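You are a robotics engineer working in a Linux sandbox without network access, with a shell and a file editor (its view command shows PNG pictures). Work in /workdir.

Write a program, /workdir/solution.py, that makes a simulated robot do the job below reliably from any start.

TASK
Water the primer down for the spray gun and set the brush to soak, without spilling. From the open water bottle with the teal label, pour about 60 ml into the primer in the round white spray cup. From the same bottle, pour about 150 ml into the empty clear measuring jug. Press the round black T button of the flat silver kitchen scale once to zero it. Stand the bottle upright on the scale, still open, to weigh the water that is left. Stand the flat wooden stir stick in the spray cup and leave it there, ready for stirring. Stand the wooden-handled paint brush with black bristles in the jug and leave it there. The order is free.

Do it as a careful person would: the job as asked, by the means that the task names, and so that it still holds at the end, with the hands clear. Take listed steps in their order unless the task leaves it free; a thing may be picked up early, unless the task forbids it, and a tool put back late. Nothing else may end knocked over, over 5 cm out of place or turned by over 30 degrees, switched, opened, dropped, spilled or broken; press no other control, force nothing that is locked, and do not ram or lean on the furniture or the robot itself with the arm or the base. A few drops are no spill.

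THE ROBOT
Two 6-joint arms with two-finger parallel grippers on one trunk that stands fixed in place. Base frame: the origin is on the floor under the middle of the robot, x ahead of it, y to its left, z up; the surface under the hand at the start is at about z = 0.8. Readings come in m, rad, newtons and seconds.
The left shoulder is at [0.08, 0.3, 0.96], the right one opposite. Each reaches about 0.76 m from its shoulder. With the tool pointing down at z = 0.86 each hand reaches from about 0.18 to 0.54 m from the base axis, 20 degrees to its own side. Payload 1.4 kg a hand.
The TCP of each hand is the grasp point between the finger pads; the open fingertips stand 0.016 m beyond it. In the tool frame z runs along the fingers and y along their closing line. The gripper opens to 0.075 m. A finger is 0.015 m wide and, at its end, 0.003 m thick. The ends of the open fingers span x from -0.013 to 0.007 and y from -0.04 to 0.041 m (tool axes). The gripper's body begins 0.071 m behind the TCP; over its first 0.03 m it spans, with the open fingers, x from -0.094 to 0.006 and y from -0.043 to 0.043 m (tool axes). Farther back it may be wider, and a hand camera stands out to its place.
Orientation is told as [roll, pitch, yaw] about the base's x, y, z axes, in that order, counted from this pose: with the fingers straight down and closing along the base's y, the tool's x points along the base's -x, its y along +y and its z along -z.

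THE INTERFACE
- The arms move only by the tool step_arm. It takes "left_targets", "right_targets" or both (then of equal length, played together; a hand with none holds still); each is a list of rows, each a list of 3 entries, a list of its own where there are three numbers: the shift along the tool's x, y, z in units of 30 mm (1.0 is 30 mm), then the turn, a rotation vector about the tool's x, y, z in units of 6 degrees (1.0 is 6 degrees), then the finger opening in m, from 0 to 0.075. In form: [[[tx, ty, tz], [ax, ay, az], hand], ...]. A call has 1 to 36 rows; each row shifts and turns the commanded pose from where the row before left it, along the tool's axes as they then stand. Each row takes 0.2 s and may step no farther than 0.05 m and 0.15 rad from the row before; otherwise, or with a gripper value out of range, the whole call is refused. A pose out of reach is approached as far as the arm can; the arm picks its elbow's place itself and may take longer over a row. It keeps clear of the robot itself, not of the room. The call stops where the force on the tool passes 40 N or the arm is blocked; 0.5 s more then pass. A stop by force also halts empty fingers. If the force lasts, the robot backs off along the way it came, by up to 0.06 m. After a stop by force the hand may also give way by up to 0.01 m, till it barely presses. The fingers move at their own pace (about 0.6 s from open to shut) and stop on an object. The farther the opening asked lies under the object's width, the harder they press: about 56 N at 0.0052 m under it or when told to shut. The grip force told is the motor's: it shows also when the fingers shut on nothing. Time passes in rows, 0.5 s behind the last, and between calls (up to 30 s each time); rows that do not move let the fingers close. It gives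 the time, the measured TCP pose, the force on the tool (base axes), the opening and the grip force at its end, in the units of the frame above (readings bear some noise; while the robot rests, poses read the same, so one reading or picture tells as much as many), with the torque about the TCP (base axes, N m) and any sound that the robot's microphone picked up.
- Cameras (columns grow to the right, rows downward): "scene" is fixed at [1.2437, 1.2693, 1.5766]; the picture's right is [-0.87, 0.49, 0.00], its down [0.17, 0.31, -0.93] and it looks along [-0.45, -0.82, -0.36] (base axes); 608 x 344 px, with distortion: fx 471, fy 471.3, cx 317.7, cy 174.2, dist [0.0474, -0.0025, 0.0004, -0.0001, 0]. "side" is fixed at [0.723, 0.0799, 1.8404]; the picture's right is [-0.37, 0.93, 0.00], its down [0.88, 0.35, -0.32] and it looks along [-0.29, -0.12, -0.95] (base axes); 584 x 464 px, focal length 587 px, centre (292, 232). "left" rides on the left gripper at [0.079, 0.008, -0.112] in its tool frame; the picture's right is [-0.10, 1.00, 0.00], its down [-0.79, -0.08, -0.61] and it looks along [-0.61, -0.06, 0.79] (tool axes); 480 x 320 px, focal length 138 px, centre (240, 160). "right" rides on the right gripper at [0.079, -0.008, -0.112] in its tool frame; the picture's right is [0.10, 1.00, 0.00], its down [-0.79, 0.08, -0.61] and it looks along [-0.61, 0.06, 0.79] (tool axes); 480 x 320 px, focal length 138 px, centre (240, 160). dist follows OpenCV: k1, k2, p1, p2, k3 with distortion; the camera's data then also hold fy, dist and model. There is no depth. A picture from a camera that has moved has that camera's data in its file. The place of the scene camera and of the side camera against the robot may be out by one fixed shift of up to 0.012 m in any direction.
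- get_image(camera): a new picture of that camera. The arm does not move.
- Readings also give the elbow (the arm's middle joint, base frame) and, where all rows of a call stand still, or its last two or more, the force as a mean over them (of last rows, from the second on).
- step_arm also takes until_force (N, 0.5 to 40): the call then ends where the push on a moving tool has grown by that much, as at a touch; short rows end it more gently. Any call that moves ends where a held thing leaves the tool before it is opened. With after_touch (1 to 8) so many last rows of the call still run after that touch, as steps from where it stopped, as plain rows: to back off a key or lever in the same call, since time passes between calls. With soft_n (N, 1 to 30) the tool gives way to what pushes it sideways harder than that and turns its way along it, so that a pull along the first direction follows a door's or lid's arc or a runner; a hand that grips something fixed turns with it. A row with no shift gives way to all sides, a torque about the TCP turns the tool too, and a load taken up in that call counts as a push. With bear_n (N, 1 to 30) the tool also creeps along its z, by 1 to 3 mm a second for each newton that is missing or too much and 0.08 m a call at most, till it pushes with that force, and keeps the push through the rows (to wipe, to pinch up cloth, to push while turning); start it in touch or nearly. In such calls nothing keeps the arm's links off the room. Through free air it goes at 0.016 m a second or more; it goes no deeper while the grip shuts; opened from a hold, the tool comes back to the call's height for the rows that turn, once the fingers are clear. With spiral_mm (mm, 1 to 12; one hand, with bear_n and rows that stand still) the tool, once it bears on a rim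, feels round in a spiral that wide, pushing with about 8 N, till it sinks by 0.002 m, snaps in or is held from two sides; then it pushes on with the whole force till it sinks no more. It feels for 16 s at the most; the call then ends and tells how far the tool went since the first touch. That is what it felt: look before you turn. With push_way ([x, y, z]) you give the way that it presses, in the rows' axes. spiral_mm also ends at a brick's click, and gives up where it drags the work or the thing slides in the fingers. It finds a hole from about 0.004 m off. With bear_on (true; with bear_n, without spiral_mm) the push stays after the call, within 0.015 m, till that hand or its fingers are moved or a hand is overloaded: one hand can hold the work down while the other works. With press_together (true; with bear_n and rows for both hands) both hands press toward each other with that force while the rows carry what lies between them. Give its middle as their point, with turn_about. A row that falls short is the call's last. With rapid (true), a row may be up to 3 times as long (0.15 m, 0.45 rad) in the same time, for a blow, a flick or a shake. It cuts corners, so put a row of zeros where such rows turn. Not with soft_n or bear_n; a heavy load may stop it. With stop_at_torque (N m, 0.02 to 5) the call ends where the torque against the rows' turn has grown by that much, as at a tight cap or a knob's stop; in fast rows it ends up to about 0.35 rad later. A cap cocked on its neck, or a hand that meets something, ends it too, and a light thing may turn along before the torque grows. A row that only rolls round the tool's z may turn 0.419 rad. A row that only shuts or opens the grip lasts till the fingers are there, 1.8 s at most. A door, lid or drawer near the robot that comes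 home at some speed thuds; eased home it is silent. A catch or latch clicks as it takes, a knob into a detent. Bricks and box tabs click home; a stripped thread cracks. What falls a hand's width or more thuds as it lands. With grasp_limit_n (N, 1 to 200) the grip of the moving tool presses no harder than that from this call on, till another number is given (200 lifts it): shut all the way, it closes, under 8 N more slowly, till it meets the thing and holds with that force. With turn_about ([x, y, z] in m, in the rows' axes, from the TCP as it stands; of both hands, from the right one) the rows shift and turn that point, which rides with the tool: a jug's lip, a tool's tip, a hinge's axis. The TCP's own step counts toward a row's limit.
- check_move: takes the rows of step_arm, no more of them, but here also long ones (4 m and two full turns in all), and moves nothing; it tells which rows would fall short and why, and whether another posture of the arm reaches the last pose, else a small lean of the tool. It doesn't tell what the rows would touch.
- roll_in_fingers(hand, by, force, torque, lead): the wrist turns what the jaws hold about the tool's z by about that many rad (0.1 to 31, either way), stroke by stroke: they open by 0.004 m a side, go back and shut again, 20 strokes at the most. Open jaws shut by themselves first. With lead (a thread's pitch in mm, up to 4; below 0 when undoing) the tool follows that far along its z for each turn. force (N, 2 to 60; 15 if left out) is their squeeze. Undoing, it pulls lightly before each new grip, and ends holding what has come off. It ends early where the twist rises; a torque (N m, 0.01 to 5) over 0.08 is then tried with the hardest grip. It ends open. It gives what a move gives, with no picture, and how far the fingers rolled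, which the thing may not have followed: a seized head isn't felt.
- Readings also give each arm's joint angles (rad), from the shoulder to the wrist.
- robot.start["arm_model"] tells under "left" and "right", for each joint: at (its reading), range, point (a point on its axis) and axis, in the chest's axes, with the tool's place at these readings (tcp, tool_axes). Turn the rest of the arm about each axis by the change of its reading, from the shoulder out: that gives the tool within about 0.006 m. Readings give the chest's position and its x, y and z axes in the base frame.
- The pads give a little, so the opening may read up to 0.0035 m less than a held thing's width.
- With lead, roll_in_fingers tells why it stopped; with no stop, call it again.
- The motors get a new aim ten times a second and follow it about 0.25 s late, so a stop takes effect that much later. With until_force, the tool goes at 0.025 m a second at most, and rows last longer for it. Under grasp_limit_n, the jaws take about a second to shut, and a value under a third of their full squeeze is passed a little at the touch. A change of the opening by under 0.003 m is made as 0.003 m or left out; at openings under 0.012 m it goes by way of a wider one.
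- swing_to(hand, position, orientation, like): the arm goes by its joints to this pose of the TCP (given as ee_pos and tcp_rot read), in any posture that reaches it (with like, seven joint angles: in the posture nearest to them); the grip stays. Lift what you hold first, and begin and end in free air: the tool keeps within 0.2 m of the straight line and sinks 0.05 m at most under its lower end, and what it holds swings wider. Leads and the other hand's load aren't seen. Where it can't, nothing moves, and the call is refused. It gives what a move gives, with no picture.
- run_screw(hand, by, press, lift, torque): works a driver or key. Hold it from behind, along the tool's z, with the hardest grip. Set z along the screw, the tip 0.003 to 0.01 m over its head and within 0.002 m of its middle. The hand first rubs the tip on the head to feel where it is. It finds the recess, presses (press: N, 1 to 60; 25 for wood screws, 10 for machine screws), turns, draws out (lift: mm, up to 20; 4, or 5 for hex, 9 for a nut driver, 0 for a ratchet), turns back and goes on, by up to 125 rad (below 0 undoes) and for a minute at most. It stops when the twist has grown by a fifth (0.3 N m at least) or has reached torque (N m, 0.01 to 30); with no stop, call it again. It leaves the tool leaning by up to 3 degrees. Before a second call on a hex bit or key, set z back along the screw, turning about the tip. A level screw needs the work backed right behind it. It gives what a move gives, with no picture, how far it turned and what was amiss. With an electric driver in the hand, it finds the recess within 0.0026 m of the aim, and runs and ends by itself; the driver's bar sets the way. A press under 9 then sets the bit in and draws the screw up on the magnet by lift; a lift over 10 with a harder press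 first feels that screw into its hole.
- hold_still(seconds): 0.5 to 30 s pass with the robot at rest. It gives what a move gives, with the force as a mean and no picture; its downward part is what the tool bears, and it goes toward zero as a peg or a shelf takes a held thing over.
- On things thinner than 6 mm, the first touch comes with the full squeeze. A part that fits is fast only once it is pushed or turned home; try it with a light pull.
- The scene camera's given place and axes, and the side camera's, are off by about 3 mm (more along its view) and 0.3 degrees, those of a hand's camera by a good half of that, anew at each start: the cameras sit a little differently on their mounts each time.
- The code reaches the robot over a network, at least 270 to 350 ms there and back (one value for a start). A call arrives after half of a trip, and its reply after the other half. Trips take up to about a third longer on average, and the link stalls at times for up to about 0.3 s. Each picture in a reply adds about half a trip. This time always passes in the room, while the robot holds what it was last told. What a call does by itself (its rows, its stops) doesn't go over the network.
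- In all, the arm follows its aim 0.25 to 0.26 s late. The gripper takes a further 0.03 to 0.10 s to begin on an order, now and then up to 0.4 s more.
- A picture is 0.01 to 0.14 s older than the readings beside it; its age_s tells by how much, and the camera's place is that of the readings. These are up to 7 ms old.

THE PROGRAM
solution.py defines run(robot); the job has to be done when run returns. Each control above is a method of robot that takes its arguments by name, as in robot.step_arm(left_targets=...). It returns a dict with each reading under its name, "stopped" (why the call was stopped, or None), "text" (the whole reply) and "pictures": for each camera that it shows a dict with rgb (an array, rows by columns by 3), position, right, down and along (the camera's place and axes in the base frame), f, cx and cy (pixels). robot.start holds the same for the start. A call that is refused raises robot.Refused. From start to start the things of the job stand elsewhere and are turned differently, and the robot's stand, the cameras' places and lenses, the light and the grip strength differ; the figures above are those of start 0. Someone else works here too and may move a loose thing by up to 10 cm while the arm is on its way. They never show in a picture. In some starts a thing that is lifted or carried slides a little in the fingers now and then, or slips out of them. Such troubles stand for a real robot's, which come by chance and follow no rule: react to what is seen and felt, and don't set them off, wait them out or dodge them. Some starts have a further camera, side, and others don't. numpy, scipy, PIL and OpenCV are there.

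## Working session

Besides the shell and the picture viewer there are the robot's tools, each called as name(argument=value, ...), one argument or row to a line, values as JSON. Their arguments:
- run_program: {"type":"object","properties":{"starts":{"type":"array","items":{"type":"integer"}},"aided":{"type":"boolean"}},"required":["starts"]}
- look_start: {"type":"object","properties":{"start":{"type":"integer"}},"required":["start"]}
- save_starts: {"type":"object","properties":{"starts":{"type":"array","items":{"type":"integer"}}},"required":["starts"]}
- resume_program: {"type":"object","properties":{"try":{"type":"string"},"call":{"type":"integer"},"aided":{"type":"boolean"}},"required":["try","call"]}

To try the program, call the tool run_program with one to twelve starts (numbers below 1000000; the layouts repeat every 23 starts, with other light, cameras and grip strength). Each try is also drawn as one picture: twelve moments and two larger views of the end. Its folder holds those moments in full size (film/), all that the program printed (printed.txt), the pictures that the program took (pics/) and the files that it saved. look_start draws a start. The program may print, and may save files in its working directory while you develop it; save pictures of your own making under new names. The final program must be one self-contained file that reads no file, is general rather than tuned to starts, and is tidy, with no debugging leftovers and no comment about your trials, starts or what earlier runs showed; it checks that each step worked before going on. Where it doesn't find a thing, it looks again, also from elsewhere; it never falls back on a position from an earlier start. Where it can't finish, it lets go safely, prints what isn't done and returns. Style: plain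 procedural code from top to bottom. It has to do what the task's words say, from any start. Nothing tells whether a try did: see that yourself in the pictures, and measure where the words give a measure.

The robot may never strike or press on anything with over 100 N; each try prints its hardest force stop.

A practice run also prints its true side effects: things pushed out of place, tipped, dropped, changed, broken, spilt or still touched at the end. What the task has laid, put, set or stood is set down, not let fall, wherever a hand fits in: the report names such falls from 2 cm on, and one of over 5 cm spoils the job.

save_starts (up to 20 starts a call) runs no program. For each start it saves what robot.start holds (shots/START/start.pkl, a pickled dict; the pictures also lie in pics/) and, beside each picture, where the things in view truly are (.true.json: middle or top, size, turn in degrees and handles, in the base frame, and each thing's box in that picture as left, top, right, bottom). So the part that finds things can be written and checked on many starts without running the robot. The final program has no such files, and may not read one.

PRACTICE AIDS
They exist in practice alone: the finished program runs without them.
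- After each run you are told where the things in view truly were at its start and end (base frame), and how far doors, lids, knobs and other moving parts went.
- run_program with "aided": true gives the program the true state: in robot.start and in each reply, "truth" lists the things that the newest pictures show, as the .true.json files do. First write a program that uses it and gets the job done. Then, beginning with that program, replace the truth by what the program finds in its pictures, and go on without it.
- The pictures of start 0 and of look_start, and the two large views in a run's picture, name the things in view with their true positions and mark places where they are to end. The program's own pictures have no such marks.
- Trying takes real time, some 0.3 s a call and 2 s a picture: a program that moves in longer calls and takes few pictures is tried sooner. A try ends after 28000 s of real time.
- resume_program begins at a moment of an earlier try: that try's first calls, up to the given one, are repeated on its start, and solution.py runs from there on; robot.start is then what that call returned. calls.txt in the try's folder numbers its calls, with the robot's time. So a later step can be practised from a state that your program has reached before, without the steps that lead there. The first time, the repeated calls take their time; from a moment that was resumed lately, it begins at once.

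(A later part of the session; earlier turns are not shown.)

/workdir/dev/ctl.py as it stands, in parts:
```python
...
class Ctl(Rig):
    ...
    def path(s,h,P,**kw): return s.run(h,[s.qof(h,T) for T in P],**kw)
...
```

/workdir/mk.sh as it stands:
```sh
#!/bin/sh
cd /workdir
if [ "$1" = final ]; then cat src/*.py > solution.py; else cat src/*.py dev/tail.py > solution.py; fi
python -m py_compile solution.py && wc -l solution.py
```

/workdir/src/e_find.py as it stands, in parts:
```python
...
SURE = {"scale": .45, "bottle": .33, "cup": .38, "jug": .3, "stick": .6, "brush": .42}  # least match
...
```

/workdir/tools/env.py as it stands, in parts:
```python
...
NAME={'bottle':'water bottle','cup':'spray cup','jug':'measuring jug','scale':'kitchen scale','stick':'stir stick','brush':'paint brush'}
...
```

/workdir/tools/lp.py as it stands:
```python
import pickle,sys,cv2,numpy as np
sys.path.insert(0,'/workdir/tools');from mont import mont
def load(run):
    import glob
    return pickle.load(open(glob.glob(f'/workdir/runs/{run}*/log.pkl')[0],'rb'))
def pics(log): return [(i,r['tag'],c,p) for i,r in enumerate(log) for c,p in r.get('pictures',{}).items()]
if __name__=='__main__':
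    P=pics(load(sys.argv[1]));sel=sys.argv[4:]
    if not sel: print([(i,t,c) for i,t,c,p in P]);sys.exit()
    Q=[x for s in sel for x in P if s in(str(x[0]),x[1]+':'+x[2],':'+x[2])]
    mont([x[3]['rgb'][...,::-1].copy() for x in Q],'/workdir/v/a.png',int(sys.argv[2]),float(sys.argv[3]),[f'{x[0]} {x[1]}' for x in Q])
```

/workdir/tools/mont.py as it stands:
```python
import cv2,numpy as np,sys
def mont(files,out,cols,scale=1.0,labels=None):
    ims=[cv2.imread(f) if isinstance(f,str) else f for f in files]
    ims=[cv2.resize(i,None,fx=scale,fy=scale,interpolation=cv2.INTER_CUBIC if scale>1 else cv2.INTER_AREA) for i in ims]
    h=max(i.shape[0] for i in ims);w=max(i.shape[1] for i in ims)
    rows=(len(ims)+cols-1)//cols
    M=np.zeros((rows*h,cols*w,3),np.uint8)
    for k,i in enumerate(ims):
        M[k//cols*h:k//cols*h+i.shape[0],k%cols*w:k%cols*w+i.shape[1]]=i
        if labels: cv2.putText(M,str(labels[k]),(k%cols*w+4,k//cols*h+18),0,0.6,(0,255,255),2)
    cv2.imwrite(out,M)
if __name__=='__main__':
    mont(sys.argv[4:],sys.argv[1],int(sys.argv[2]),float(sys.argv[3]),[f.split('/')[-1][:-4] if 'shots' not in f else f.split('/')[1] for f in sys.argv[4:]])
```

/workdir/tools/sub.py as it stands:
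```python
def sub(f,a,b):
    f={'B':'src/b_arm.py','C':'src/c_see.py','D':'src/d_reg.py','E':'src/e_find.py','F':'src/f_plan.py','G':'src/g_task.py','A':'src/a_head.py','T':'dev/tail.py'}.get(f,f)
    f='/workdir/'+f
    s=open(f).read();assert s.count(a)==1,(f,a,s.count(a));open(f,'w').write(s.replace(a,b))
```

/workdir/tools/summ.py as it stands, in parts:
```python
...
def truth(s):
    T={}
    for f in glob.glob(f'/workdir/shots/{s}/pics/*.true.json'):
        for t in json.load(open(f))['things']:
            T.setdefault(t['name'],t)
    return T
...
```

```bash
cd /workdir && cat tools/dry.py; cat tools/summ.py | head -30; nproc; free -g
```

```text
# kinematic dry run of the whole job on true layouts
from env import *
import traceback
log=[];cur=['']
def fake_follow(hand,path,gap=None,load=None,**o):
    if (path<LOW-.02).any() or (path>HIGH+.02).any(): raise Trouble('reach '+str(path.min(0).round(2))+str(path.max(0).round(2)))
    a=S[hand];a['q']=path[-1];a['gap']=a['gap'] if gap is None else np.ravel(gap)[-1]
    Q=np.stack([path,solve(hand,shift(*-S['origin'])@tool(hand,path))]).reshape(-1,6);M.append(np.minimum(Q-LOW,HIGH-Q).min(0))
    T=links(hand,path[-1])[-1];a['command']=T
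    T=shift(z=max(0,TABLE-(tool(hand,path[-1])@(0,0,TIP,1))[2]))@T
    S['last']={**S['last'],hand+'_ee_pos':T[:3,3],hand+'_tcp_rot':Rotation.from_matrix((T@DOWN)[:3,:3]).as_euler('xyz'),'text':'click',hand+'_opening':a['gap'] or W[0]}
W=[.055];g=[0];M=[]
class R:
    Refused=KeyError
    def swing_to(s,**k): return S['last']

_ch=cheapest
def ch(cost,*r,**k):
    v,c=_ch(cost,*r,**k);log.append((sys._getframe(1).f_code.co_name if sys._getframe(1).f_code.co_name!='plan' else sys._getframe(2).f_code.co_name,v,c));return v,c
_shut=shut
def sh(hand,name,force,widths): W[0]=np.mean(widths);_shut(hand,name,force,widths)
G.update(follow=fake_follow,cheapest=ch,shut=sh,look=lambda c:{},fixed_views=lambda:[],survey=lambda v:[],sight=lambda *a:None,check_hold=lambda *a:None,seek=lambda *a:(None,0),
  fit=lambda *a:(None,),read_display=lambda *a:round(g[0]))
_pour=pour
def po(v):
    _pour(v)
    if S['pouring']: g[0]-=round(S['pouring'][1])
G['pour']=po
def synth(s):
    r=np.random.default_rng(s);_,T=ready(s%23);off=T['scale'][:3,3]-tpose(truth(s%23)['kitchen scale'],'scale')[:3,3]
    while True:
        sc=np.array([r.choice([.44,.49,.54,.59]),r.choice([.13,.18,.23,.28,.33])]);u=r.uniform
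        P=dict(bottle=(u(.15,.30),u(-.23,-.02)),cup=(u(-.05,.085),u(-.225,-.17)),jug=(u(-.01,.085),u(-.475,-.345)),stick=(u(-.17,-.09),u(-.285,-.15)))
        d=lambda a,b:norm(np.subtract(P[a],P[b]))
        yaw=r.choice([-90,90])+np.clip(r.normal(0,10),-25,25)
        N={n:shift(*sc+p,TABLE)for n,p in P.items()};N['stick']=N['stick']@turn(z=yaw*DEG)
        for n in('scale','brush'): N[n]=shift(*sc-(T['scale'][:2,3]))@T[n]@shift(z=-off[2])
        S['things']=N;F=placed(N['stick'],filling('stick'))
        if .63<norm(sc+P['bottle']-(.08,.3))<.745 and d('bottle','cup')>.115 and d('cup','jug')>.155 and d('bottle','jug')>.12 and min(room(n,F) for n in('cup','jug','scale','brush'))>.005 and F[:,0].min()>sc[0]-.2: break
    print('   ',s,sc,{n:np.round(p,3).tolist() for n,p in P.items()},round(yaw),round(norm(sc+P['bottle']-(.08,.3)),3))
    return {n:shift(*off)@p for n,p in N.items()}
verbose='-v' in sys.argv
for s in [int(x) for x in sys.argv[1:] if x[0]!='-']:
    if s>=1000: things=synth(s)
    else: _,things=ready(s)
    S.update(things=things,doubted={},robot=R(),clicked=False,poured=dict.fromkeys(WANTED,0),pouring=None,bias=0.,match=dict.fromkeys(NAME,1));g[0]=346;log.clear();M.clear();t0=time.time();o=''
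    if '-f' in sys.argv: things['bottle']=things['scale']@shift(*PAN)
    for h in HANDS: G['glide'](h,shift(z=.1)@target(h),.03);G['park'](h)
    for f in (G['zero_scale'],G['share_water'],lambda:G['stand_in']('stick','cup'),lambda:G['stand_in']('brush','jug'))[2*('-f' in sys.argv):]:
        try: f()
        except Trouble as e: o+=f' TROUBLE {e} in {[x.name for x in traceback.extract_tb(sys.exc_info()[2])][-4:-1]}';[S[h].update(holds=None) for h in HANDS];[G['adopt'](h) for h in HANDS]
    if verbose:
        for n,v,c in log: print('  ',n,v.round(3) if len(v)<9 else '',round(c,2))
    K={};k=0
    while k<len(log):
        n=log[k][0];m={'best_hold':2,'best_move':4}.get(n,1);j=min(range(k,k+m),key=lambda j:log[j][2]);K.setdefault(n,[]).append(log[j][2])
        if n=='best_move': o+=f' mv{j-k}{log[j][1].round(2)}'
        if n=='take_bottle' and len(K[n])==1 and log[j][2]>.5: o+=f' bot{log[j][1].round(3)}'
        k+=m
    print(s,s%23,' '.join(f'{n[:9]}:{max(c):.1f}' if n[:4]!='best' else f'{n[5:]}:{np.round(c,1)}' for n,c in K.items() if n not in('read_scale',)),'min',np.min(M,0)[2:].round(2),o,f'{time.time()-t0:.0f}s',flush=True)
import pickle,json,glob,numpy as np,sys,os
def truth(s):
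    T={}
    for f in glob.glob(f'/workdir/shots/{s}/pics/*.true.json'):
        for t in json.load(open(f))['things']:
            T.setdefault(t['name'],t)
    return T
if __name__=='__main__':
  ss=sorted(int(x) for x in os.listdir('shots'))
  for s in ss:
    T=truth(s); d=pickle.load(open(f'shots/{s}/start.pkl','rb'))
    o=f'{s:3d} '
    for n in ['water bottle','spray cup','measuring jug','kitchen scale','stir stick','paint brush','water bottle cap']:
        t=T.get(n)
        o+= ('%s(%.2f %5.2f %4d) '%(n.split()[-1][:3],t['centre'][0],t['centre'][1],t['yaw'])) if t else n+'? '
    print(o, 'z%.3f'%T['spray cup']['foot_top_z'][0], list(d['pictures'])[3:], [n for n in T if n not in ['water bottle','spray cup','measuring jug','kitchen scale','stir stick','paint brush','water bottle cap','kitchen scale pan','kitchen scale tare button']])
  for n in T:
    print(n,{tuple(truth(s)[n].get('size',[])) for s in ss if n in truth(s)})
  for s in ss:
    d=pickle.load(open(f'shots/{s}/start.pkl','rb'))
    print(s,d['left_ee_pos'],d['chest position'],[(c,p['position'].round(2).tolist(),p['rgb'].shape[:2],p['f']) for c,p in d['pictures'].items() if c in('scene','side')], d['pictures']['left']['f'])
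2
               total        used        free      shared  buff/cache   available
Mem:               3           0           3           0           0           3
Swap:              0           0           0
```

```bash
cd /workdir && cat > tools/y1.py <<'E'
from env import *
for s in range(23):
    T=truth(s)
    print(s,' '.join(f"{n[:3]}({T[NAME[n]]['centre'][0]:.2f},{T[NAME[n]]['centre'][1]:+.2f},{T[NAME[n]]['yaw']:+.0f})" for n in NAME if NAME[n] in T), [k for k in T if k not in NAME.values()])
E
python tools/y1.py
```

```text
0 bot(0.70,+0.04,-119) cup(0.53,+0.01,-175) jug(0.60,-0.18,+6) sca(0.54,+0.18,-90) sti(0.42,-0.02,-90) bru(0.42,-0.32,-180) ['kitchen scale tare button', 'kitchen scale pan', 'water bottle cap']
1 bot(0.72,+0.15,+26) cup(0.58,+0.09,+79) jug(0.57,-0.12,-90) sca(0.54,+0.28,-90) sti(0.39,+0.12,+92) bru(0.42,-0.21,-180) ['kitchen scale tare button', 'kitchen scale pan', 'water bottle cap']
2 bot(0.77,+0.19,-144) cup(0.47,+0.07,-71) jug(0.56,-0.13,+85) sca(0.49,+0.28,-90) sti(0.33,+0.06,+93) bru(0.37,-0.21,-180) ['kitchen scale tare button', 'kitchen scale pan', 'water bottle cap']
3 bot(0.70,+0.06,+111) cup(0.54,+0.03,-18) jug(0.57,-0.15,+2) sca(0.49,+0.23,-90) sti(0.37,+0.03,-90) bru(0.37,-0.27,-180) ['kitchen scale tare button', 'kitchen scale pan', 'water bottle cap']
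4 bot(0.70,+0.05,-78) cup(0.54,+0.01,-108) jug(0.53,-0.16,-179) sca(0.49,+0.23,-90) sti(0.40,-0.04,+98) bru(0.37,-0.27,-180) ['kitchen scale tare button', 'kitchen scale pan', 'water bottle cap']
5 bot(0.78,+0.16,-77) cup(0.61,+0.02,-119) jug(0.57,-0.17,-90) sca(0.54,+0.23,-90) sti(0.38,-0.03,-86) bru(0.42,-0.27,-180) ['kitchen scale tare button', 'kitchen scale pan', 'water bottle cap']
6 bot(0.75,+0.05,-29) cup(0.58,+0.09,+93) jug(0.59,-0.09,-161) sca(0.59,+0.28,-90) sti(0.47,+0.08,-90) bru(0.47,-0.21,-180) ['kitchen scale tare button', 'kitchen scale pan', 'water bottle cap']
7 bot(0.68,+0.08,-138) cup(0.47,+0.04,-4) jug(0.46,-0.12,+176) sca(0.44,+0.23,-90) sti(0.33,-0.03,-89) bru(0.32,-0.27,-180) ['kitchen scale tare button', 'kitchen scale pan', 'water bottle cap', 'paint can key']
8 bot(0.69,+0.10,+180) cup(0.47,-0.06,-90) jug(0.48,-0.22,+5) sca(0.44,+0.13,-90) sti(0.28,-0.09,-96) bru(0.32,-0.36,-180) ['kitchen scale tare button', 'kitchen scale pan', 'water bottle cap']
9 bot(0.75,+0.20,-165) cup(0.55,+0.07,-41) jug(0.52,-0.12,-90) sca(0.49,+0.28,-90) sti(0.37,+0.08,-90) bru(0.37,-0.21,-180) ['kitchen scale tare button', 'kitchen scale pan', 'water bottle cap']
10 bot(0.66,+0.02,+136) cup(0.42,+0.05,-166) jug(0.47,-0.17,-90) sca(0.44,+0.23,-90) sti(0.27,+0.06,+96) bru(0.32,-0.27,-180) ['kitchen scale tare button', 'kitchen scale pan', 'water bottle cap', 'paint can key']
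11 bot(0.73,+0.22,-3) cup(0.56,+0.07,+57) jug(0.56,-0.11,+179) sca(0.54,+0.28,-90) sti(0.39,+0.12,-85) bru(0.42,-0.21,-180) ['kitchen scale tare button', 'kitchen scale pan', 'water bottle cap']
12 bot(0.77,+0.15,+100) cup(0.50,+0.09,+22) jug(0.57,-0.11,+180) sca(0.49,+0.28,-90) sti(0.37,+0.08,-90) bru(0.37,-0.21,-180) ['kitchen scale tare button', 'kitchen scale pan', 'water bottle cap']
13 bot(0.82,+0.17,-114) cup(0.51,+0.05,-87) jug(0.60,-0.14,-158) sca(0.54,+0.23,-90) sti(0.37,+0.03,-86) bru(0.42,-0.27,-180) ['kitchen scale tare button', 'kitchen scale pan', 'water bottle cap']
14 bot(0.72,+0.09,-149) cup(0.52,+0.02,-9) jug(0.57,-0.17,-90) sca(0.54,+0.23,-90) sti(0.42,+0.03,-90) bru(0.42,-0.27,-180) ['kitchen scale tare button', 'kitchen scale pan', 'water bottle cap']
15 bot(0.74,+0.20,-9) cup(0.57,+0.09,+14) jug(0.55,-0.08,-10) sca(0.49,+0.28,-90) sti(0.37,+0.08,-90) bru(0.37,-0.21,-180) ['kitchen scale tare button', 'kitchen scale pan', 'water bottle cap']
16 bot(0.79,+0.20,-49) cup(0.56,+0.07,+12) jug(0.56,-0.19,+90) sca(0.49,+0.28,-90) sti(0.37,+0.08,-90) bru(0.37,-0.21,-180) ['kitchen scale tare button', 'kitchen scale pan', 'water bottle cap']
17 bot(0.68,+0.00,-174) cup(0.48,-0.01,+91) jug(0.50,-0.19,-13) sca(0.44,+0.18,-90) sti(0.32,-0.02,-90) bru(0.32,-0.32,-180) ['kitchen scale tare button', 'kitchen scale pan', 'water bottle cap']
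18 bot(0.78,+0.26,+130) cup(0.49,+0.14,+26) jug(0.61,-0.04,+176) sca(0.54,+0.33,-90) sti(0.37,+0.17,-95) bru(0.42,-0.17,-180) ['kitchen scale tare button', 'kitchen scale pan', 'water bottle cap']
19 bot(0.74,+0.01,+46) cup(0.57,+0.01,+76) jug(0.57,-0.17,-90) sca(0.54,+0.23,-90) sti(0.39,-0.02,+80) bru(0.42,-0.27,-180) ['kitchen scale tare button', 'kitchen scale pan', 'water bottle cap']
20 bot(0.72,+0.06,-7) cup(0.60,+0.04,-93) jug(0.53,-0.15,+2) sca(0.54,+0.23,-90) sti(0.38,+0.02,+91) bru(0.42,-0.27,-180) ['kitchen scale tare button', 'kitchen scale pan', 'water bottle cap']
21 bot(0.77,+0.26,-134) cup(0.55,+0.14,+13) jug(0.52,-0.07,-90) sca(0.49,+0.33,-90) sti(0.36,+0.09,-65) bru(0.37,-0.17,-180) ['kitchen scale tare button', 'kitchen scale pan', 'water bottle cap']
22 bot(0.77,+0.06,+140) cup(0.60,-0.02,-87) jug(0.62,-0.20,-15) sca(0.59,+0.18,-90) sti(0.47,-0.10,+77) bru(0.47,-0.32,-180) ['kitchen scale tare button', 'kitchen scale pan', 'water bottle cap']
```

```bash
cd /workdir && cat tools/lp.py; cat tools/w4.py; cat tools/x1.py; cat tools/x2.py
```

```text
import pickle,sys,cv2,numpy as np
sys.path.insert(0,'/workdir/tools');from mont import mont
def load(run):
    import glob
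    return pickle.load(open(glob.glob(f'/workdir/runs/{run}*/log.pkl')[0],'rb'))
def pics(log): return [(i,r['tag'],c,p) for i,r in enumerate(log) for c,p in r.get('pictures',{}).items()]
if __name__=='__main__':
    P=pics(load(sys.argv[1]));sel=sys.argv[4:]
    if not sel: print([(i,t,c) for i,t,c,p in P]);sys.exit()
    Q=[x for s in sel for x in P if s in(str(x[0]),x[1]+':'+x[2],':'+x[2])]
    mont([x[3]['rgb'][...,::-1].copy() for x in Q],'/workdir/v/a.png',int(sys.argv[2]),float(sys.argv[3]),[f'{x[0]} {x[1]}' for x in Q])
from env import *
import re
R={}
for f in sorted(glob.glob('/workdir/runs/043_start*'))+sorted(glob.glob('/workdir/runs/039_start*')):
    L=pickle.load(open(f+'/log.pkl','rb'));t=open(f+'/out.txt').read()
    cam=lambda j:list(L[j]['pictures'])[0] if j<len(L) and L[j]['tag']=='get_image' else None
    for j in range(16,len(L)-1):
        if cam(j)=='side' and cam(j+1)=='scene':
            V=[at(L,j),at(L,j+1)]
            for n in ROUND:
                if n in S['filled'].values() or n not in S['things']: continue
                if holder(n):
                    if j%3: continue
                    T=tool('left')@S['left']['grip'];p,q,w=fit([{**v,'loads':[]} for v in V],n,T,(.005,.005,.005,.03,.03,0));k='held'
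                else: T=S['things'][n];p,q,w=fit_standing(V,n,T,.004);k=n
                if w>=40: R.setdefault(k,[]).append((q,norm((p-T)[:2,3])*1e3,w,int(f[-4:]),j))
    for j in map(int,re.findall(r'fit bottle left(\d+) ',t)):
        v=at(L,j)
        if holder('bottle'): continue
        T=S['things']['bottle'];m=shift(*T[:3,3]+.1*UP)@turn(z=heading(tool('left')@turn(y=-np.pi/2)))
        p,q,w=fit([v],'bottle',T,(.0015,.004,.004,.008,.008,0),m);R.setdefault('sight',[]).append((q,norm((p-T)[:2,3])*1e3,w,int(f[-4:]),j))
for k in R:
    A=np.array(R[k]);print(k,len(A),np.percentile(A[:,:2],[0,2,10,50,90,100],axis=0).T.round(2).tolist(),A[np.argsort(A[:,0])[:3]][:,2:].astype(int).tolist())
from env import *
for f in sorted(glob.glob('/workdir/runs/045_*'))[int(sys.argv[1])::2]:
    L=pickle.load(open(f+'/log.pkl','rb'));d=L[0];setup(d);side=view_of('side',d['pictures']['side'])
    J=[j for j,r in enumerate(L) if r['tag']=='get_image' and list(r['pictures'])[0] in HANDS][:3];V=[];TR=[]
    for j in J:
        S['last']=L[j]['read'];h=list(L[j]['pictures'])[0];v=view_of(h,L[j]['pictures'][h]);V.append(v)
        S['reference']=side;T,_,q=register(v,v['T'][:3,3],.008,.07);TR.append(T)
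        print(f[-4:],h,'true',round(q,2),((T-v['T'])[:3,3]*1e3).round(),(untwist(T@inv(v['T']))[3:]/DEG).round(1))
    for a,b in((0,1),(0,2),(1,2)):
        S['reference']=V[a];t=time.time();B,A,q=register(V[b],V[b]['T'][:3,3],.005,.06,True)
        print('   ',a,b,round(q,2),*[(((X-TR[i])[:3,3]*1e3).round(),(untwist(X@inv(TR[i]))[3:]/DEG).round(1)) for X,i in((A,a),(B,b))],f'{time.time()-t:.0f}s')
from env import *
f='/workdir/runs/047_start4645';L=pickle.load(open(f+'/log.pkl','rb'));d=L[0];setup(d);side=view_of('side',d['pictures']['side'])
J=[j for j,r in enumerate(L) if r['tag']=='get_image'][:5];ims=[]
T=truth(4645) if os.path.exists('/workdir/shots/4645') else L[0]['tr']
for j in J:
    S['last']=L[j]['read'];h=list(L[j]['pictures'])[0];v=view_of(h,L[j]['pictures'][h])
    S['reference']=side;P,_,q=register(v,v['T'][:3,3],.008,.07 if h in HANDS else .006);print(h,round(q,2),((P-v['T'])[:3,3]*1e3).round(),(untwist(P@inv(v['T']))[3:]/DEG).round(1),v['T'][:3,3]);v['T']=P
    r=fit([v],'jug',tpose(T['measuring jug'],'jug'),on_bench('jug',.008));print('  jug',np.round(r[1:],2),r[0][:2,3])
    ims.append(cv2.resize(v['rgb'][...,::-1],(480,320)))
cv2.imwrite('v/a.png',np.vstack([np.hstack(ims[:3]),np.hstack(ims[3:]+[cv2.resize(side['rgb'][...,::-1],(480,320))])]))
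```

```bash
cd /workdir && rm -f dev/noside && python - <<'E'
import sys
sys.path.insert(0,'tools')
from sub import sub
sub('E',"        if found[1] > SURE[name]:\n            break","        if found[1] > 1.3 * SURE[name]:\n            break")
E
./mk.sh; ls dev
```

```text
1681 solution.py
__pycache__
cam.py
ctl.py
exp_dip.py
kin.py
reg.py
tail.py
```

run_program(
  starts=[5200,5201,5202,5206,5211,5216,5219,5205,5210,5214],
  aided=true,
)

```text
start 5200: the program ran to its end; ended at 939 s after 326 calls; force stops 0; side effects: none; picture: runs/049_start5200/film.png
truly, at the start (base frame, m): kitchen scale tare button middle [0.404, 0.225, 0.819], slid to -0.0 (shut 0.0, open 0.002); water bottle middle [0.766, 0.191, 0.9], turned -144.0 degrees; spray cup middle [0.473, 0.073, 0.859], turned -71.0 degrees; measuring jug middle [0.56, -0.134, 0.873], turned 85.0 degrees; kitchen scale pan top [0.508, 0.28, 0.818], turned -90.0 degrees; stir stick middle [0.33, 0.058, 0.802], turned 93.0 degrees; paint brush middle [0.369, -0.215, 0.808], turned -180.0 degrees; water bottle cap middle [0.36, 0.32, 0.805], turned -90.0 degrees; kitchen scale middle [0.49, 0.28, 0.809], turned -90.0 degrees
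truly, at the end (base frame, m): kitchen scale tare button middle [0.404, 0.225, 0.819], slid to -0.0 (shut 0.0, open 0.002); water bottle middle [0.516, 0.282, 0.918], turned -169.0 degrees; spray cup middle [0.473, 0.073, 0.859], turned -70.0 degrees; measuring jug middle [0.562, -0.134, 0.873], turned 85.0 degrees; kitchen scale pan top [0.508, 0.28, 0.818], turned -90.0 degrees; stir stick middle [0.517, 0.07, 0.936], turned 175.0 degrees; paint brush middle [0.595, -0.146, 0.909], turned -169.0 degrees; water bottle cap middle [0.36, 0.32, 0.805], turned -90.0 degrees; kitchen scale middle [0.49, 0.28, 0.809], turned -90.0 degrees
truly, parts that move: kitchen scale tare button slides from 0 (shut) to 2 (open) mm: -0 at the start, -0 to 2 on the way, -0 at the end
Mishap: the arm was stopped: stopped in row 9 (left hand): the held thing left the tool; the commanded pose is now the measured one
Mishap: the arm was stopped: stopped in row 9 (left hand): the held thing left the tool; the commanded pose is now the measured one
Mishap: the arm cannot reach there
By the scale, the jug got 151 ml and the cup 62 ml.

start 5201: the program ran to its end; ended at 730 s after 268 calls; force stops 0; side effects: none; picture: runs/049_start5201/film.png
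truly, at the start (base frame, m): kitchen scale tare button middle [0.404, 0.175, 0.819], slid to -0.0 (shut 0.0, open 0.002); water bottle middle [0.697, 0.063, 0.9], turned 111.0 degrees; spray cup middle [0.543, 0.034, 0.86], turned -18.0 degrees; measuring jug middle [0.568, -0.154, 0.873], turned 2.0 degrees; kitchen scale pan top [0.508, 0.23, 0.818], turned -90.0 degrees; stir stick middle [0.37, 0.03, 0.802], turned -90.0 degrees; paint brush middle [0.369, -0.265, 0.808], turned -180.0 degrees; water bottle cap middle [0.36, 0.27, 0.805], turned -90.0 degrees; kitchen scale middle [0.49, 0.23, 0.809], turned -90.0 degrees
truly, at the end (base frame, m): kitchen scale tare button middle [0.404, 0.175, 0.819], slid to -0.0 (shut 0.0, open 0.002); water bottle middle [0.511, 0.229, 0.918], turned 76.0 degrees; spray cup middle [0.543, 0.034, 0.86], turned -18.0 degrees; measuring jug middle [0.569, -0.154, 0.873], turned 2.0 degrees; kitchen scale pan top [0.508, 0.23, 0.818], turned -90.0 degrees; stir stick middle [0.586, 0.04, 0.936], turned -171.0 degrees; paint brush middle [0.57, -0.126, 0.907], turned -126.0 degrees; water bottle cap middle [0.36, 0.27, 0.805], turned -90.0 degrees; kitchen scale middle [0.49, 0.23, 0.809], turned -90.0 degrees
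truly, parts that move: kitchen scale tare button slides from 0 (shut) to 2 (open) mm: -0 at the start, -0 to 2 on the way, -0 at the end
By the scale, the jug got 147 ml and the cup 61 ml.

start 5202: the program ran to its end; ended at 699 s after 268 calls; force stops 0; side effects: none; picture: runs/049_start5202/film.png
truly, at the start (base frame, m): kitchen scale tare button middle [0.404, 0.175, 0.819], slid to -0.0 (shut 0.0, open 0.002); water bottle middle [0.701, 0.051, 0.9], turned -78.0 degrees; spray cup middle [0.539, 0.014, 0.86], turned -108.0 degrees; measuring jug middle [0.532, -0.161, 0.873], turned -179.0 degrees; kitchen scale pan top [0.508, 0.23, 0.818], turned -90.0 degrees; stir stick middle [0.396, -0.037, 0.802], turned 98.0 degrees; paint brush middle [0.369, -0.265, 0.808], turned -180.0 degrees; water bottle cap middle [0.36, 0.27, 0.805], turned -90.0 degrees; kitchen scale middle [0.49, 0.23, 0.809], turned -90.0 degrees
truly, at the end (base frame, m): kitchen scale tare button middle [0.404, 0.175, 0.819], slid to -0.0 (shut 0.0, open 0.002); water bottle middle [0.511, 0.228, 0.918], turned 0.0 degrees; spray cup middle [0.539, 0.014, 0.86], turned -108.0 degrees; measuring jug middle [0.533, -0.16, 0.873], turned -179.0 degrees; kitchen scale pan top [0.508, 0.23, 0.818], turned -90.0 degrees; stir stick middle [0.582, 0.006, 0.936], turned 171.0 degrees; paint brush middle [0.56, -0.143, 0.9], turned -121.0 degrees; water bottle cap middle [0.36, 0.27, 0.805], turned -90.0 degrees; kitchen scale middle [0.49, 0.23, 0.809], turned -90.0 degrees
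truly, parts that move: kitchen scale tare button slides from 0 (shut) to 2 (open) mm: -0 at the start, -0 to 2 on the way, -0 at the end
By the scale, the jug got 144 ml and the cup 55 ml.

start 5206: the program ran to its end; ended at 868 s after 319 calls; force stops 0; side effects: none; picture: runs/049_start5206/film.png
truly, at the start (base frame, m): kitchen scale tare button middle [0.354, 0.075, 0.819], slid to -0.0 (shut 0.0, open 0.002); water bottle middle [0.688, 0.101, 0.9], turned 180.0 degrees; spray cup middle [0.466, -0.057, 0.859], turned -90.0 degrees; measuring jug middle [0.483, -0.216, 0.872], turned 5.0 degrees; kitchen scale pan top [0.458, 0.13, 0.818], turned -90.0 degrees; stir stick middle [0.277, -0.093, 0.802], turned -96.0 degrees; paint brush middle [0.319, -0.365, 0.808], turned -180.0 degrees; water bottle cap middle [0.31, 0.17, 0.805], turned -90.0 degrees; kitchen scale middle [0.44, 0.13, 0.809], turned -90.0 degrees
truly, at the end (base frame, m): kitchen scale tare button middle [0.354, 0.075, 0.819], slid to -0.0 (shut 0.0, open 0.002); water bottle middle [0.465, 0.134, 0.918], turned -83.0 degrees; spray cup middle [0.466, -0.057, 0.859], turned -90.0 degrees; measuring jug middle [0.483, -0.216, 0.872], turned 5.0 degrees; kitchen scale pan top [0.458, 0.13, 0.818], turned -90.0 degrees; stir stick middle [0.51, -0.054, 0.936], turned -176.0 degrees; paint brush middle [0.472, -0.181, 0.909], turned -105.0 degrees; water bottle cap middle [0.31, 0.17, 0.805], turned -90.0 degrees; kitchen scale middle [0.44, 0.13, 0.809], turned -90.0 degrees
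truly, parts that move: kitchen scale tare button slides from 0 (shut) to 2 (open) mm: -0 at the start, -0 to 1.7 on the way, -0 at the end
By the scale, the jug got 148 ml and the cup 61 ml.

start 5211: the program ran to its end; ended at 813 s after 306 calls; force stops 0; side effects: none; picture: runs/049_start5211/film.png
truly, at the start (base frame, m): kitchen scale tare button middle [0.454, 0.175, 0.819], slid to -0.0 (shut 0.0, open 0.002); water bottle middle [0.822, 0.172, 0.9], turned -114.0 degrees; spray cup middle [0.506, 0.047, 0.859], turned -87.0 degrees; measuring jug middle [0.599, -0.135, 0.873], turned -158.0 degrees; kitchen scale pan top [0.558, 0.23, 0.818], turned -90.0 degrees; stir stick middle [0.371, 0.025, 0.802], turned -86.0 degrees; paint brush middle [0.419, -0.265, 0.808], turned -180.0 degrees; water bottle cap middle [0.41, 0.27, 0.805], turned -90.0 degrees; kitchen scale middle [0.54, 0.23, 0.809], turned -90.0 degrees
truly, at the end (base frame, m): kitchen scale tare button middle [0.454, 0.175, 0.819], slid to -0.0 (shut 0.0, open 0.002); water bottle middle [0.564, 0.239, 0.918], turned -155.0 degrees; spray cup middle [0.506, 0.047, 0.859], turned -87.0 degrees; measuring jug middle [0.602, -0.135, 0.873], turned -157.0 degrees; kitchen scale pan top [0.558, 0.23, 0.818], turned -90.0 degrees; stir stick middle [0.547, 0.065, 0.936], turned -158.0 degrees; paint brush middle [0.64, -0.115, 0.9], turned -166.0 degrees; water bottle cap middle [0.41, 0.27, 0.805], turned -90.0 degrees; kitchen scale middle [0.54, 0.23, 0.809], turned -90.0 degrees
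truly, parts that move: kitchen scale tare button slides from 0 (shut) to 2 (open) mm: -0 at the start, -0 to 2 on the way, -0 at the end
Mishap: the arm was stopped: stopped in row 11 (left hand): the held thing left the tool; the commanded pose is now the measured one
Mishap: the arm was stopped: stopped in row 1 (left hand): the held thing left the tool; the commanded pose is now the measured one
By the scale, the jug got 143 ml and the cup 59 ml.

start 5216: the program ran to its end; ended at 1517 s after 455 calls; force stops 0; side effects: stir stick on the floor; picture: runs/049_start5216/film.png
truly, at the start (base frame, m): kitchen scale tare button middle [0.454, 0.275, 0.819], slid to -0.0 (shut 0.0, open 0.002); water bottle middle [0.776, 0.256, 0.9], turned 130.0 degrees; spray cup middle [0.493, 0.141, 0.859], turned 26.0 degrees; measuring jug middle [0.608, -0.044, 0.873], turned 176.0 degrees; kitchen scale pan top [0.558, 0.33, 0.818], turned -90.0 degrees; stir stick middle [0.373, 0.171, 0.802], turned -95.0 degrees; paint brush middle [0.419, -0.165, 0.808], turned -180.0 degrees; water bottle cap middle [0.41, 0.37, 0.805], turned -90.0 degrees; kitchen scale middle [0.54, 0.33, 0.809], turned -90.0 degrees
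truly, at the end (base frame, m): kitchen scale tare button middle [0.454, 0.275, 0.819], slid to -0.0 (shut 0.0, open 0.002); water bottle middle [0.566, 0.344, 0.918], turned 98.0 degrees; spray cup middle [0.493, 0.141, 0.859], turned 26.0 degrees; measuring jug middle [0.609, -0.043, 0.873], turned 176.0 degrees; kitchen scale pan top [0.558, 0.33, 0.818], turned -90.0 degrees; paint brush middle [0.65, -0.04, 0.902], turned -151.0 degrees; water bottle cap middle [0.41, 0.37, 0.805], turned -90.0 degrees; kitchen scale middle [0.54, 0.33, 0.809], turned -90.0 degrees
truly, parts that move: kitchen scale tare button slides from 0 (shut) to 2 (open) mm: -0 at the start, -0 to 1.5 on the way, -0 at the end
Mishap: the arm was stopped: stopped in row 19 (left hand): the held thing left the tool; the commanded pose is now the measured one
Mishap: the stick is nowhere to be seen
Mishap: the stick is nowhere to be seen
Mishap: the stick is nowhere to be seen
Mishap: the stick is nowhere to be seen
Mishap: the stick is nowhere to be seen
Mishap: the stick is nowhere to be seen
Mishap: the stick is nowhere to be seen
Not done: standing the stick in the cup
By the scale, the jug got 145 ml and the cup 58 ml.

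start 5219: the program ran to its end; ended at 739 s after 264 calls; force stops 0; side effects: none; picture: runs/049_start5219/film.png
truly, at the start (base frame, m): kitchen scale tare button middle [0.404, 0.275, 0.819], slid to -0.0 (shut 0.0, open 0.002); water bottle middle [0.77, 0.256, 0.9], turned -134.0 degrees; spray cup middle [0.551, 0.137, 0.86], turned 13.0 degrees; measuring jug middle [0.52, -0.075, 0.872], turned -90.0 degrees; kitchen scale pan top [0.508, 0.33, 0.818], turned -90.0 degrees; stir stick middle [0.362, 0.088, 0.802], turned -65.0 degrees; paint brush middle [0.369, -0.165, 0.808], turned -180.0 degrees; water bottle cap middle [0.36, 0.37, 0.805], turned -90.0 degrees; kitchen scale middle [0.49, 0.33, 0.809], turned -90.0 degrees
truly, at the end (base frame, m): kitchen scale tare button middle [0.404, 0.275, 0.819], slid to -0.0 (shut 0.0, open 0.002); water bottle middle [0.522, 0.329, 0.918], turned -39.0 degrees; spray cup middle [0.551, 0.137, 0.86], turned 13.0 degrees; measuring jug middle [0.52, -0.075, 0.872], turned -90.0 degrees; kitchen scale pan top [0.508, 0.33, 0.818], turned -90.0 degrees; stir stick middle [0.596, 0.151, 0.938], turned -161.0 degrees; paint brush middle [0.539, -0.052, 0.9], turned -155.0 degrees; water bottle cap middle [0.36, 0.37, 0.805], turned -90.0 degrees; kitchen scale middle [0.49, 0.33, 0.809], turned -90.0 degrees
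truly, parts that move: kitchen scale tare button slides from 0 (shut) to 2 (open) mm: -0 at the start, -0 to 2 on the way, -0 at the end
By the scale, the jug got 142 ml and the cup 59 ml.

start 5205: the program ran to its end; ended at 696 s after 258 calls; force stops 0; side effects: none; picture: runs/049_start5205/film.png
truly, at the start (base frame, m): kitchen scale tare button middle [0.354, 0.175, 0.819], slid to -0.0 (shut 0.0, open 0.002); water bottle middle [0.682, 0.081, 0.9], turned -138.0 degrees; spray cup middle [0.469, 0.045, 0.859], turned -4.0 degrees; measuring jug middle [0.462, -0.116, 0.872], turned 176.0 degrees; kitchen scale pan top [0.458, 0.23, 0.818], turned -90.0 degrees; stir stick middle [0.327, -0.027, 0.802], turned -89.0 degrees; paint brush middle [0.319, -0.265, 0.808], turned -180.0 degrees; kitchen scale middle [0.44, 0.23, 0.809], turned -90.0 degrees; water bottle cap middle [0.31, 0.27, 0.805], turned -90.0 degrees; paint can key middle [0.834, 0.271, 0.803], turned -51.0 degrees
truly, at the end (base frame, m): kitchen scale tare button middle [0.354, 0.175, 0.819], slid to -0.0 (shut 0.0, open 0.002); water bottle middle [0.463, 0.226, 0.918], turned -153.0 degrees; spray cup middle [0.469, 0.045, 0.859], turned -4.0 degrees; measuring jug middle [0.462, -0.116, 0.872], turned 176.0 degrees; kitchen scale pan top [0.458, 0.23, 0.818], turned -90.0 degrees; stir stick middle [0.513, 0.04, 0.936], turned 173.0 degrees; paint brush middle [0.488, -0.096, 0.901], turned -101.0 degrees; water bottle cap middle [0.31, 0.27, 0.805], turned -90.0 degrees; kitchen scale middle [0.44, 0.23, 0.809], turned -90.0 degrees
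truly, parts that move: kitchen scale tare button slides from 0 (shut) to 2 (open) mm: -0 at the start, -0 to 2 on the way, -0 at the end
Mishap: the brush is not seen where it was
By the scale, the jug got 142 ml and the cup 61 ml.

start 5210: the program ran to its end; ended at 833 s after 298 calls; force stops 0; side effects: none; picture: runs/049_start5210/film.png
truly, at the start (base frame, m): kitchen scale tare button middle [0.404, 0.225, 0.819], slid to -0.0 (shut 0.0, open 0.002); water bottle middle [0.768, 0.149, 0.9], turned 100.0 degrees; spray cup middle [0.498, 0.09, 0.859], turned 22.0 degrees; measuring jug middle [0.574, -0.109, 0.873], turned 180.0 degrees; kitchen scale pan top [0.508, 0.28, 0.818], turned -90.0 degrees; stir stick middle [0.37, 0.08, 0.802], turned -90.0 degrees; paint brush middle [0.369, -0.215, 0.808], turned -180.0 degrees; water bottle cap middle [0.36, 0.32, 0.805], turned -90.0 degrees; kitchen scale middle [0.49, 0.28, 0.809], turned -90.0 degrees
truly, at the end (base frame, m): kitchen scale tare button middle [0.404, 0.225, 0.819], slid to -0.0 (shut 0.0, open 0.002); water bottle middle [0.515, 0.277, 0.918], turned 159.0 degrees; spray cup middle [0.498, 0.09, 0.859], turned 22.0 degrees; measuring jug middle [0.576, -0.11, 0.873], turned 180.0 degrees; kitchen scale pan top [0.508, 0.28, 0.818], turned -90.0 degrees; stir stick middle [0.536, 0.103, 0.933], turned -163.0 degrees; paint brush middle [0.614, -0.11, 0.898], turned 180.0 degrees; water bottle cap middle [0.36, 0.32, 0.805], turned -90.0 degrees; kitchen scale middle [0.49, 0.28, 0.809], turned -90.0 degrees
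truly, parts that move: kitchen scale tare button slides from 0 (shut) to 2 (open) mm: -0 at the start, -0 to 2 on the way, -0 at the end
Mishap: the arm was stopped: stopped in row 10 (right hand): the held thing left the tool; the commanded pose is now the measured one
Mishap: the arm cannot reach there
By the scale, the jug got 150 ml and the cup 55 ml.

start 5214: the program ran to its end; ended at 743 s after 268 calls; force stops 0; side effects: none; picture: runs/049_start5214/film.png
truly, at the start (base frame, m): kitchen scale tare button middle [0.404, 0.225, 0.819], slid to -0.0 (shut 0.0, open 0.002); water bottle middle [0.788, 0.203, 0.9], turned -49.0 degrees; spray cup middle [0.562, 0.072, 0.86], turned 12.0 degrees; measuring jug middle [0.562, -0.193, 0.873], turned 90.0 degrees; kitchen scale pan top [0.508, 0.28, 0.818], turned -90.0 degrees; stir stick middle [0.37, 0.08, 0.802], turned -90.0 degrees; paint brush middle [0.369, -0.215, 0.808], turned -180.0 degrees; water bottle cap middle [0.36, 0.32, 0.805], turned -90.0 degrees; kitchen scale middle [0.49, 0.28, 0.809], turned -90.0 degrees
truly, at the end (base frame, m): kitchen scale tare button middle [0.404, 0.225, 0.819], slid to -0.0 (shut 0.0, open 0.002); water bottle middle [0.513, 0.278, 0.918], turned -117.0 degrees; spray cup middle [0.562, 0.072, 0.86], turned 12.0 degrees; measuring jug middle [0.564, -0.193, 0.873], turned 90.0 degrees; kitchen scale pan top [0.508, 0.28, 0.818], turned -90.0 degrees; stir stick middle [0.6, 0.052, 0.936], turned 154.0 degrees; paint brush middle [0.583, -0.203, 0.9], turned -164.0 degrees; water bottle cap middle [0.36, 0.32, 0.805], turned -90.0 degrees; kitchen scale middle [0.49, 0.28, 0.809], turned -90.0 degrees
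truly, parts that move: kitchen scale tare button slides from 0 (shut) to 2 (open) mm: -0 at the start, -0 to 2 on the way, -0 at the end
By the scale, the jug got 152 ml and the cup 56 ml.
```

```bash
cd /workdir && ls dev && awk '/> stand_in stick/{f=1} f' runs/049_start5216/out.txt | head -60 | cut -c1-220
```

```text
__pycache__
cam.py
ctl.py
exp_dip.py
kin.py
reg.py
tail.py
> stand_in stick cup #159 t=446.2 real=1283
 > take_flat stick cup #159 t=446.2 real=1283
  plan [-0.055 -0.08  -1.09   0.131] cost 1.15
  plan [ 0.    -0.08   1.342  0.083] cost 1474.74
  > pick left stick #159 t=446.2 real=1283
     l #159 n=15 at [0.383 0.227 0.876] err [-1  2 -5] [ 0.3  0.2 -0.2] op 0.0448 0.1 F [-2.8, 1.9, 0.5]
   survey sca 0.56/124>0.62[5 6] bot 0.52/193[1 7] cup 0.66/124[4 8] jug 0.45/161 sti 0.66/110>0.67[5 7] bru 0.56/101[ 5 14] 
   reg left162 q=0.25 [ 4 -2 -1] [ 0.1 -0.2  0.5]
   cal left None [10 11  0] [ 1.9 -1.  -3. ] q=0.25
   fit stick left162 q=1.05 w=79 moved [-6 -1  0] [0. 0. 0.] | vs truth [0 7 0] tilt 0.0/0
     l #163 n=6 at [0.377 0.229 0.841] err [-1  0 -2] [ 0.3  0.1 -0.2] op 0.0448 0.2 F [0.4, 0.1, 2.1]
   reg left164 q=0.20 [ 3 -1 -2] [-0.4 -0.2  0.1]
   cal left None [10 11  0] [ 1.9 -1.  -3. ] q=0.20
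   fit stick left164 q=1.05 w=80 moved [1 1 0] [0.  0.  0.1] | vs truth [1 8 0] tilt 0.0/0
     l #165 n=7 at [0.378 0.233 0.809] err [-1 -1  7] [-0.   0.  -0.1] op 0.0448 0.2 F [-1.1, -0.7, 8.9]
     l #166 n=1 at [0.378 0.233 0.81 ] err [-7 -1  6] [-0.5  1.3 -0.5] op 0.027 33.0 F [-2.4, 0.7, 8.7]
     l #167 n=3 at [0.378 0.233 0.81 ] err [-7 -1  6] [-0.5  1.3 -0.5] op 0.027 33.3 F [-3.5, -0.7, 8.4]
   plan [-0.005 -0.   ] cost 0.12
     l #168 n=4 at [0.373 0.232 0.814] err [-3 -1  3] [-0.6  0.5 -0.2] op 0.027 32.4 F [4.0, -0.5, 1.6]
     l #169 n=10 at [0.373 0.232 0.866] err [-1  0  1] [-0.2  0.4 -0.2] op 0.027 31.9 F [0.5, -0.4, -2.4]
   fit stick left170 q=0.95 w=68 moved [0 2 1] [-0.6 -1.   0.4] | vs truth [1 9 3] tilt 1.2/1
   fit stick left170 q=0.91 w=70 moved [-1 -7  1] [-0.  -1.4  0. ] | vs truth [ 1 12  3] tilt 1.1/1
   fit stick left170 q=0.95 w=68 moved [ 0 -2  0] [-0.6  0.4  0.4] | vs truth [ 1 10  3] tilt 1.2/1
   fit stick left170 q=0.93 w=70 moved [ 1 14  2] [-0.  -1.1  0. ] | vs truth [1 9 3] tilt 0.8/1
   fit stick left170 q=0.95 w=68 moved [0 0 0] [-0.6  0.1  0.3] | vs truth [1 9 3] tilt 1.2/1
   fit stick left170 q=0.82 w=60 moved [ -1 -12   0] [-0.  -2.7  0. ] | vs truth [ 3 31  2] tilt 2.4/1
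   fit stick left170 q=0.84 w=59 moved [0 0 0] [0.  0.3 0.4] | vs truth [ 2 31  2] tilt 2.1/1
   fit stick left170 q=0.88 w=73 moved [ 3 33  2] [0.  0.1 0. ] | vs truth [0 5 3] tilt 0.6/1
   fit stick left170 q=0.92 w=68 moved [0 0 0] [-0.8 -0.1  0.5] | vs truth [0 5 3] tilt 1.2/1
 plan [0.396 0.091] cost 0.00
 plan bent cost 0.83
 ! 171 ['heard: thud', 'stopped in row 19 (left hand): the held thing left the tool; the commanded pose is now the measured one']
 TROUBLE the arm was stopped: stopped in row 19 (left hand): the held thing left the tool; the commanded pose is now the measured one
> recover #172 t=480.1 real=1344
   l #172 n=1 at [0.389 0.148 0.935] err [0 0 0] [-0.  0. -0.] op 0.0251 0.0 F [1.1, 0.8, 0.6]
 plan [0. 0.] cost 0.00
 > park left #173 t=481.3 real=1346
    l #173 n=16 at [0.29 0.45 1.05] err [ 0 -1  4] [-0.7 -0.5 -0.2] op 0.0251 0.0 F [0.1, -0.9, -3.2]
 plan [0. 0.] cost 0.00
 > park right #175 t=486.6 real=1352
 survey sca 0.65/124>0.65[5 6] bot 0.52/193>0.52[1 7] cup 0.66/124>0.66[4 8] jug 0.44/161>0.44 sti 0.27/135>0.28[185 117] bru 0.57/101>0.57[ 5 14] 
 survey sca 0.65/124[5 6] bot 0.52/193[1 7] cup 0.66/124[4 8] jug 0.44/161 sti 0.32/109>0.35 bru 0.57/101[ 5 14] 
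> stand_in stick cup #177 t=486.6 real=1370
 > lookout left #177 t=486.6 real=1370
    l #177 n=24 at [0.493 0.306 1.186] err [-1 -1 -2] [ 0.1  0.6 -0.1] op 0.0748 0.2 F [-1.0, 1.1, -0.8]
  > park left #179 t=509.0 real=1396
     l #179 n=24 at [0.29 0.45 1.05] err [-1  0  1] [ 0.4 -0.3  0. ] op 0.0748 0.1 F [0.5, 0.3, -0.4]
 > lookout right #181 t=516.1 real=1404
    r #181 n=23 at [ 0.499 -0.289  1.186] err [ 0  0 -4] [-0.   0.9 -0. ] op 0.0751 0.0 F [-2.9, 1.2, -3.9]
  > park right #183 t=521.5 real=1412
     r #183 n=24 at [ 0.29 -0.45  1.05] err [ 0 -1  2] [-0.8 -0.2 -0.3] op 0.0751 0.1 F [-1.3, -0.4, -1.1]
 reg left178 q=0.52 [ 2  1 -6] [ 0.6 -0.9  0.3]
 reg right182 q=0.49 [-1 -9 -3] [ 0.2  0.6 -0.2]
 survey sca 0.62/176[5 6] bot 0.50/273[1 7] cup 0.67/238[4 8] jug 0.38/295>0.38 sti 0.07/133>0.30 bru 0.58/210[ 5 15] 
 > lookout left #187 t=528.6 real=1444
    l #188 n=39 at [ 0.337 -0.016  1.176] err [ 0  0 -2] [ 0.8  0.2 -0.1] op 0.0748 0.0 F [-0.2, -4.9, 3.5]
  > park left #190 t=555.5 real=1469
     l #191 n=39 at [0.29 0.45 1.05] err [1 0 1] [ 0.5 -0.6 -0.1] op 0.0748 0.0 F [1.0, 0.3, 2.2]
 > lookout right #193 t=566.4 real=1480
    r #194 n=39 at [0.341 0.038 1.179] err [ 0  0 -3] [-0.9  0.5  0.2] op 0.0751 0.0 F [0.9, -2.7, -2.4]
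```

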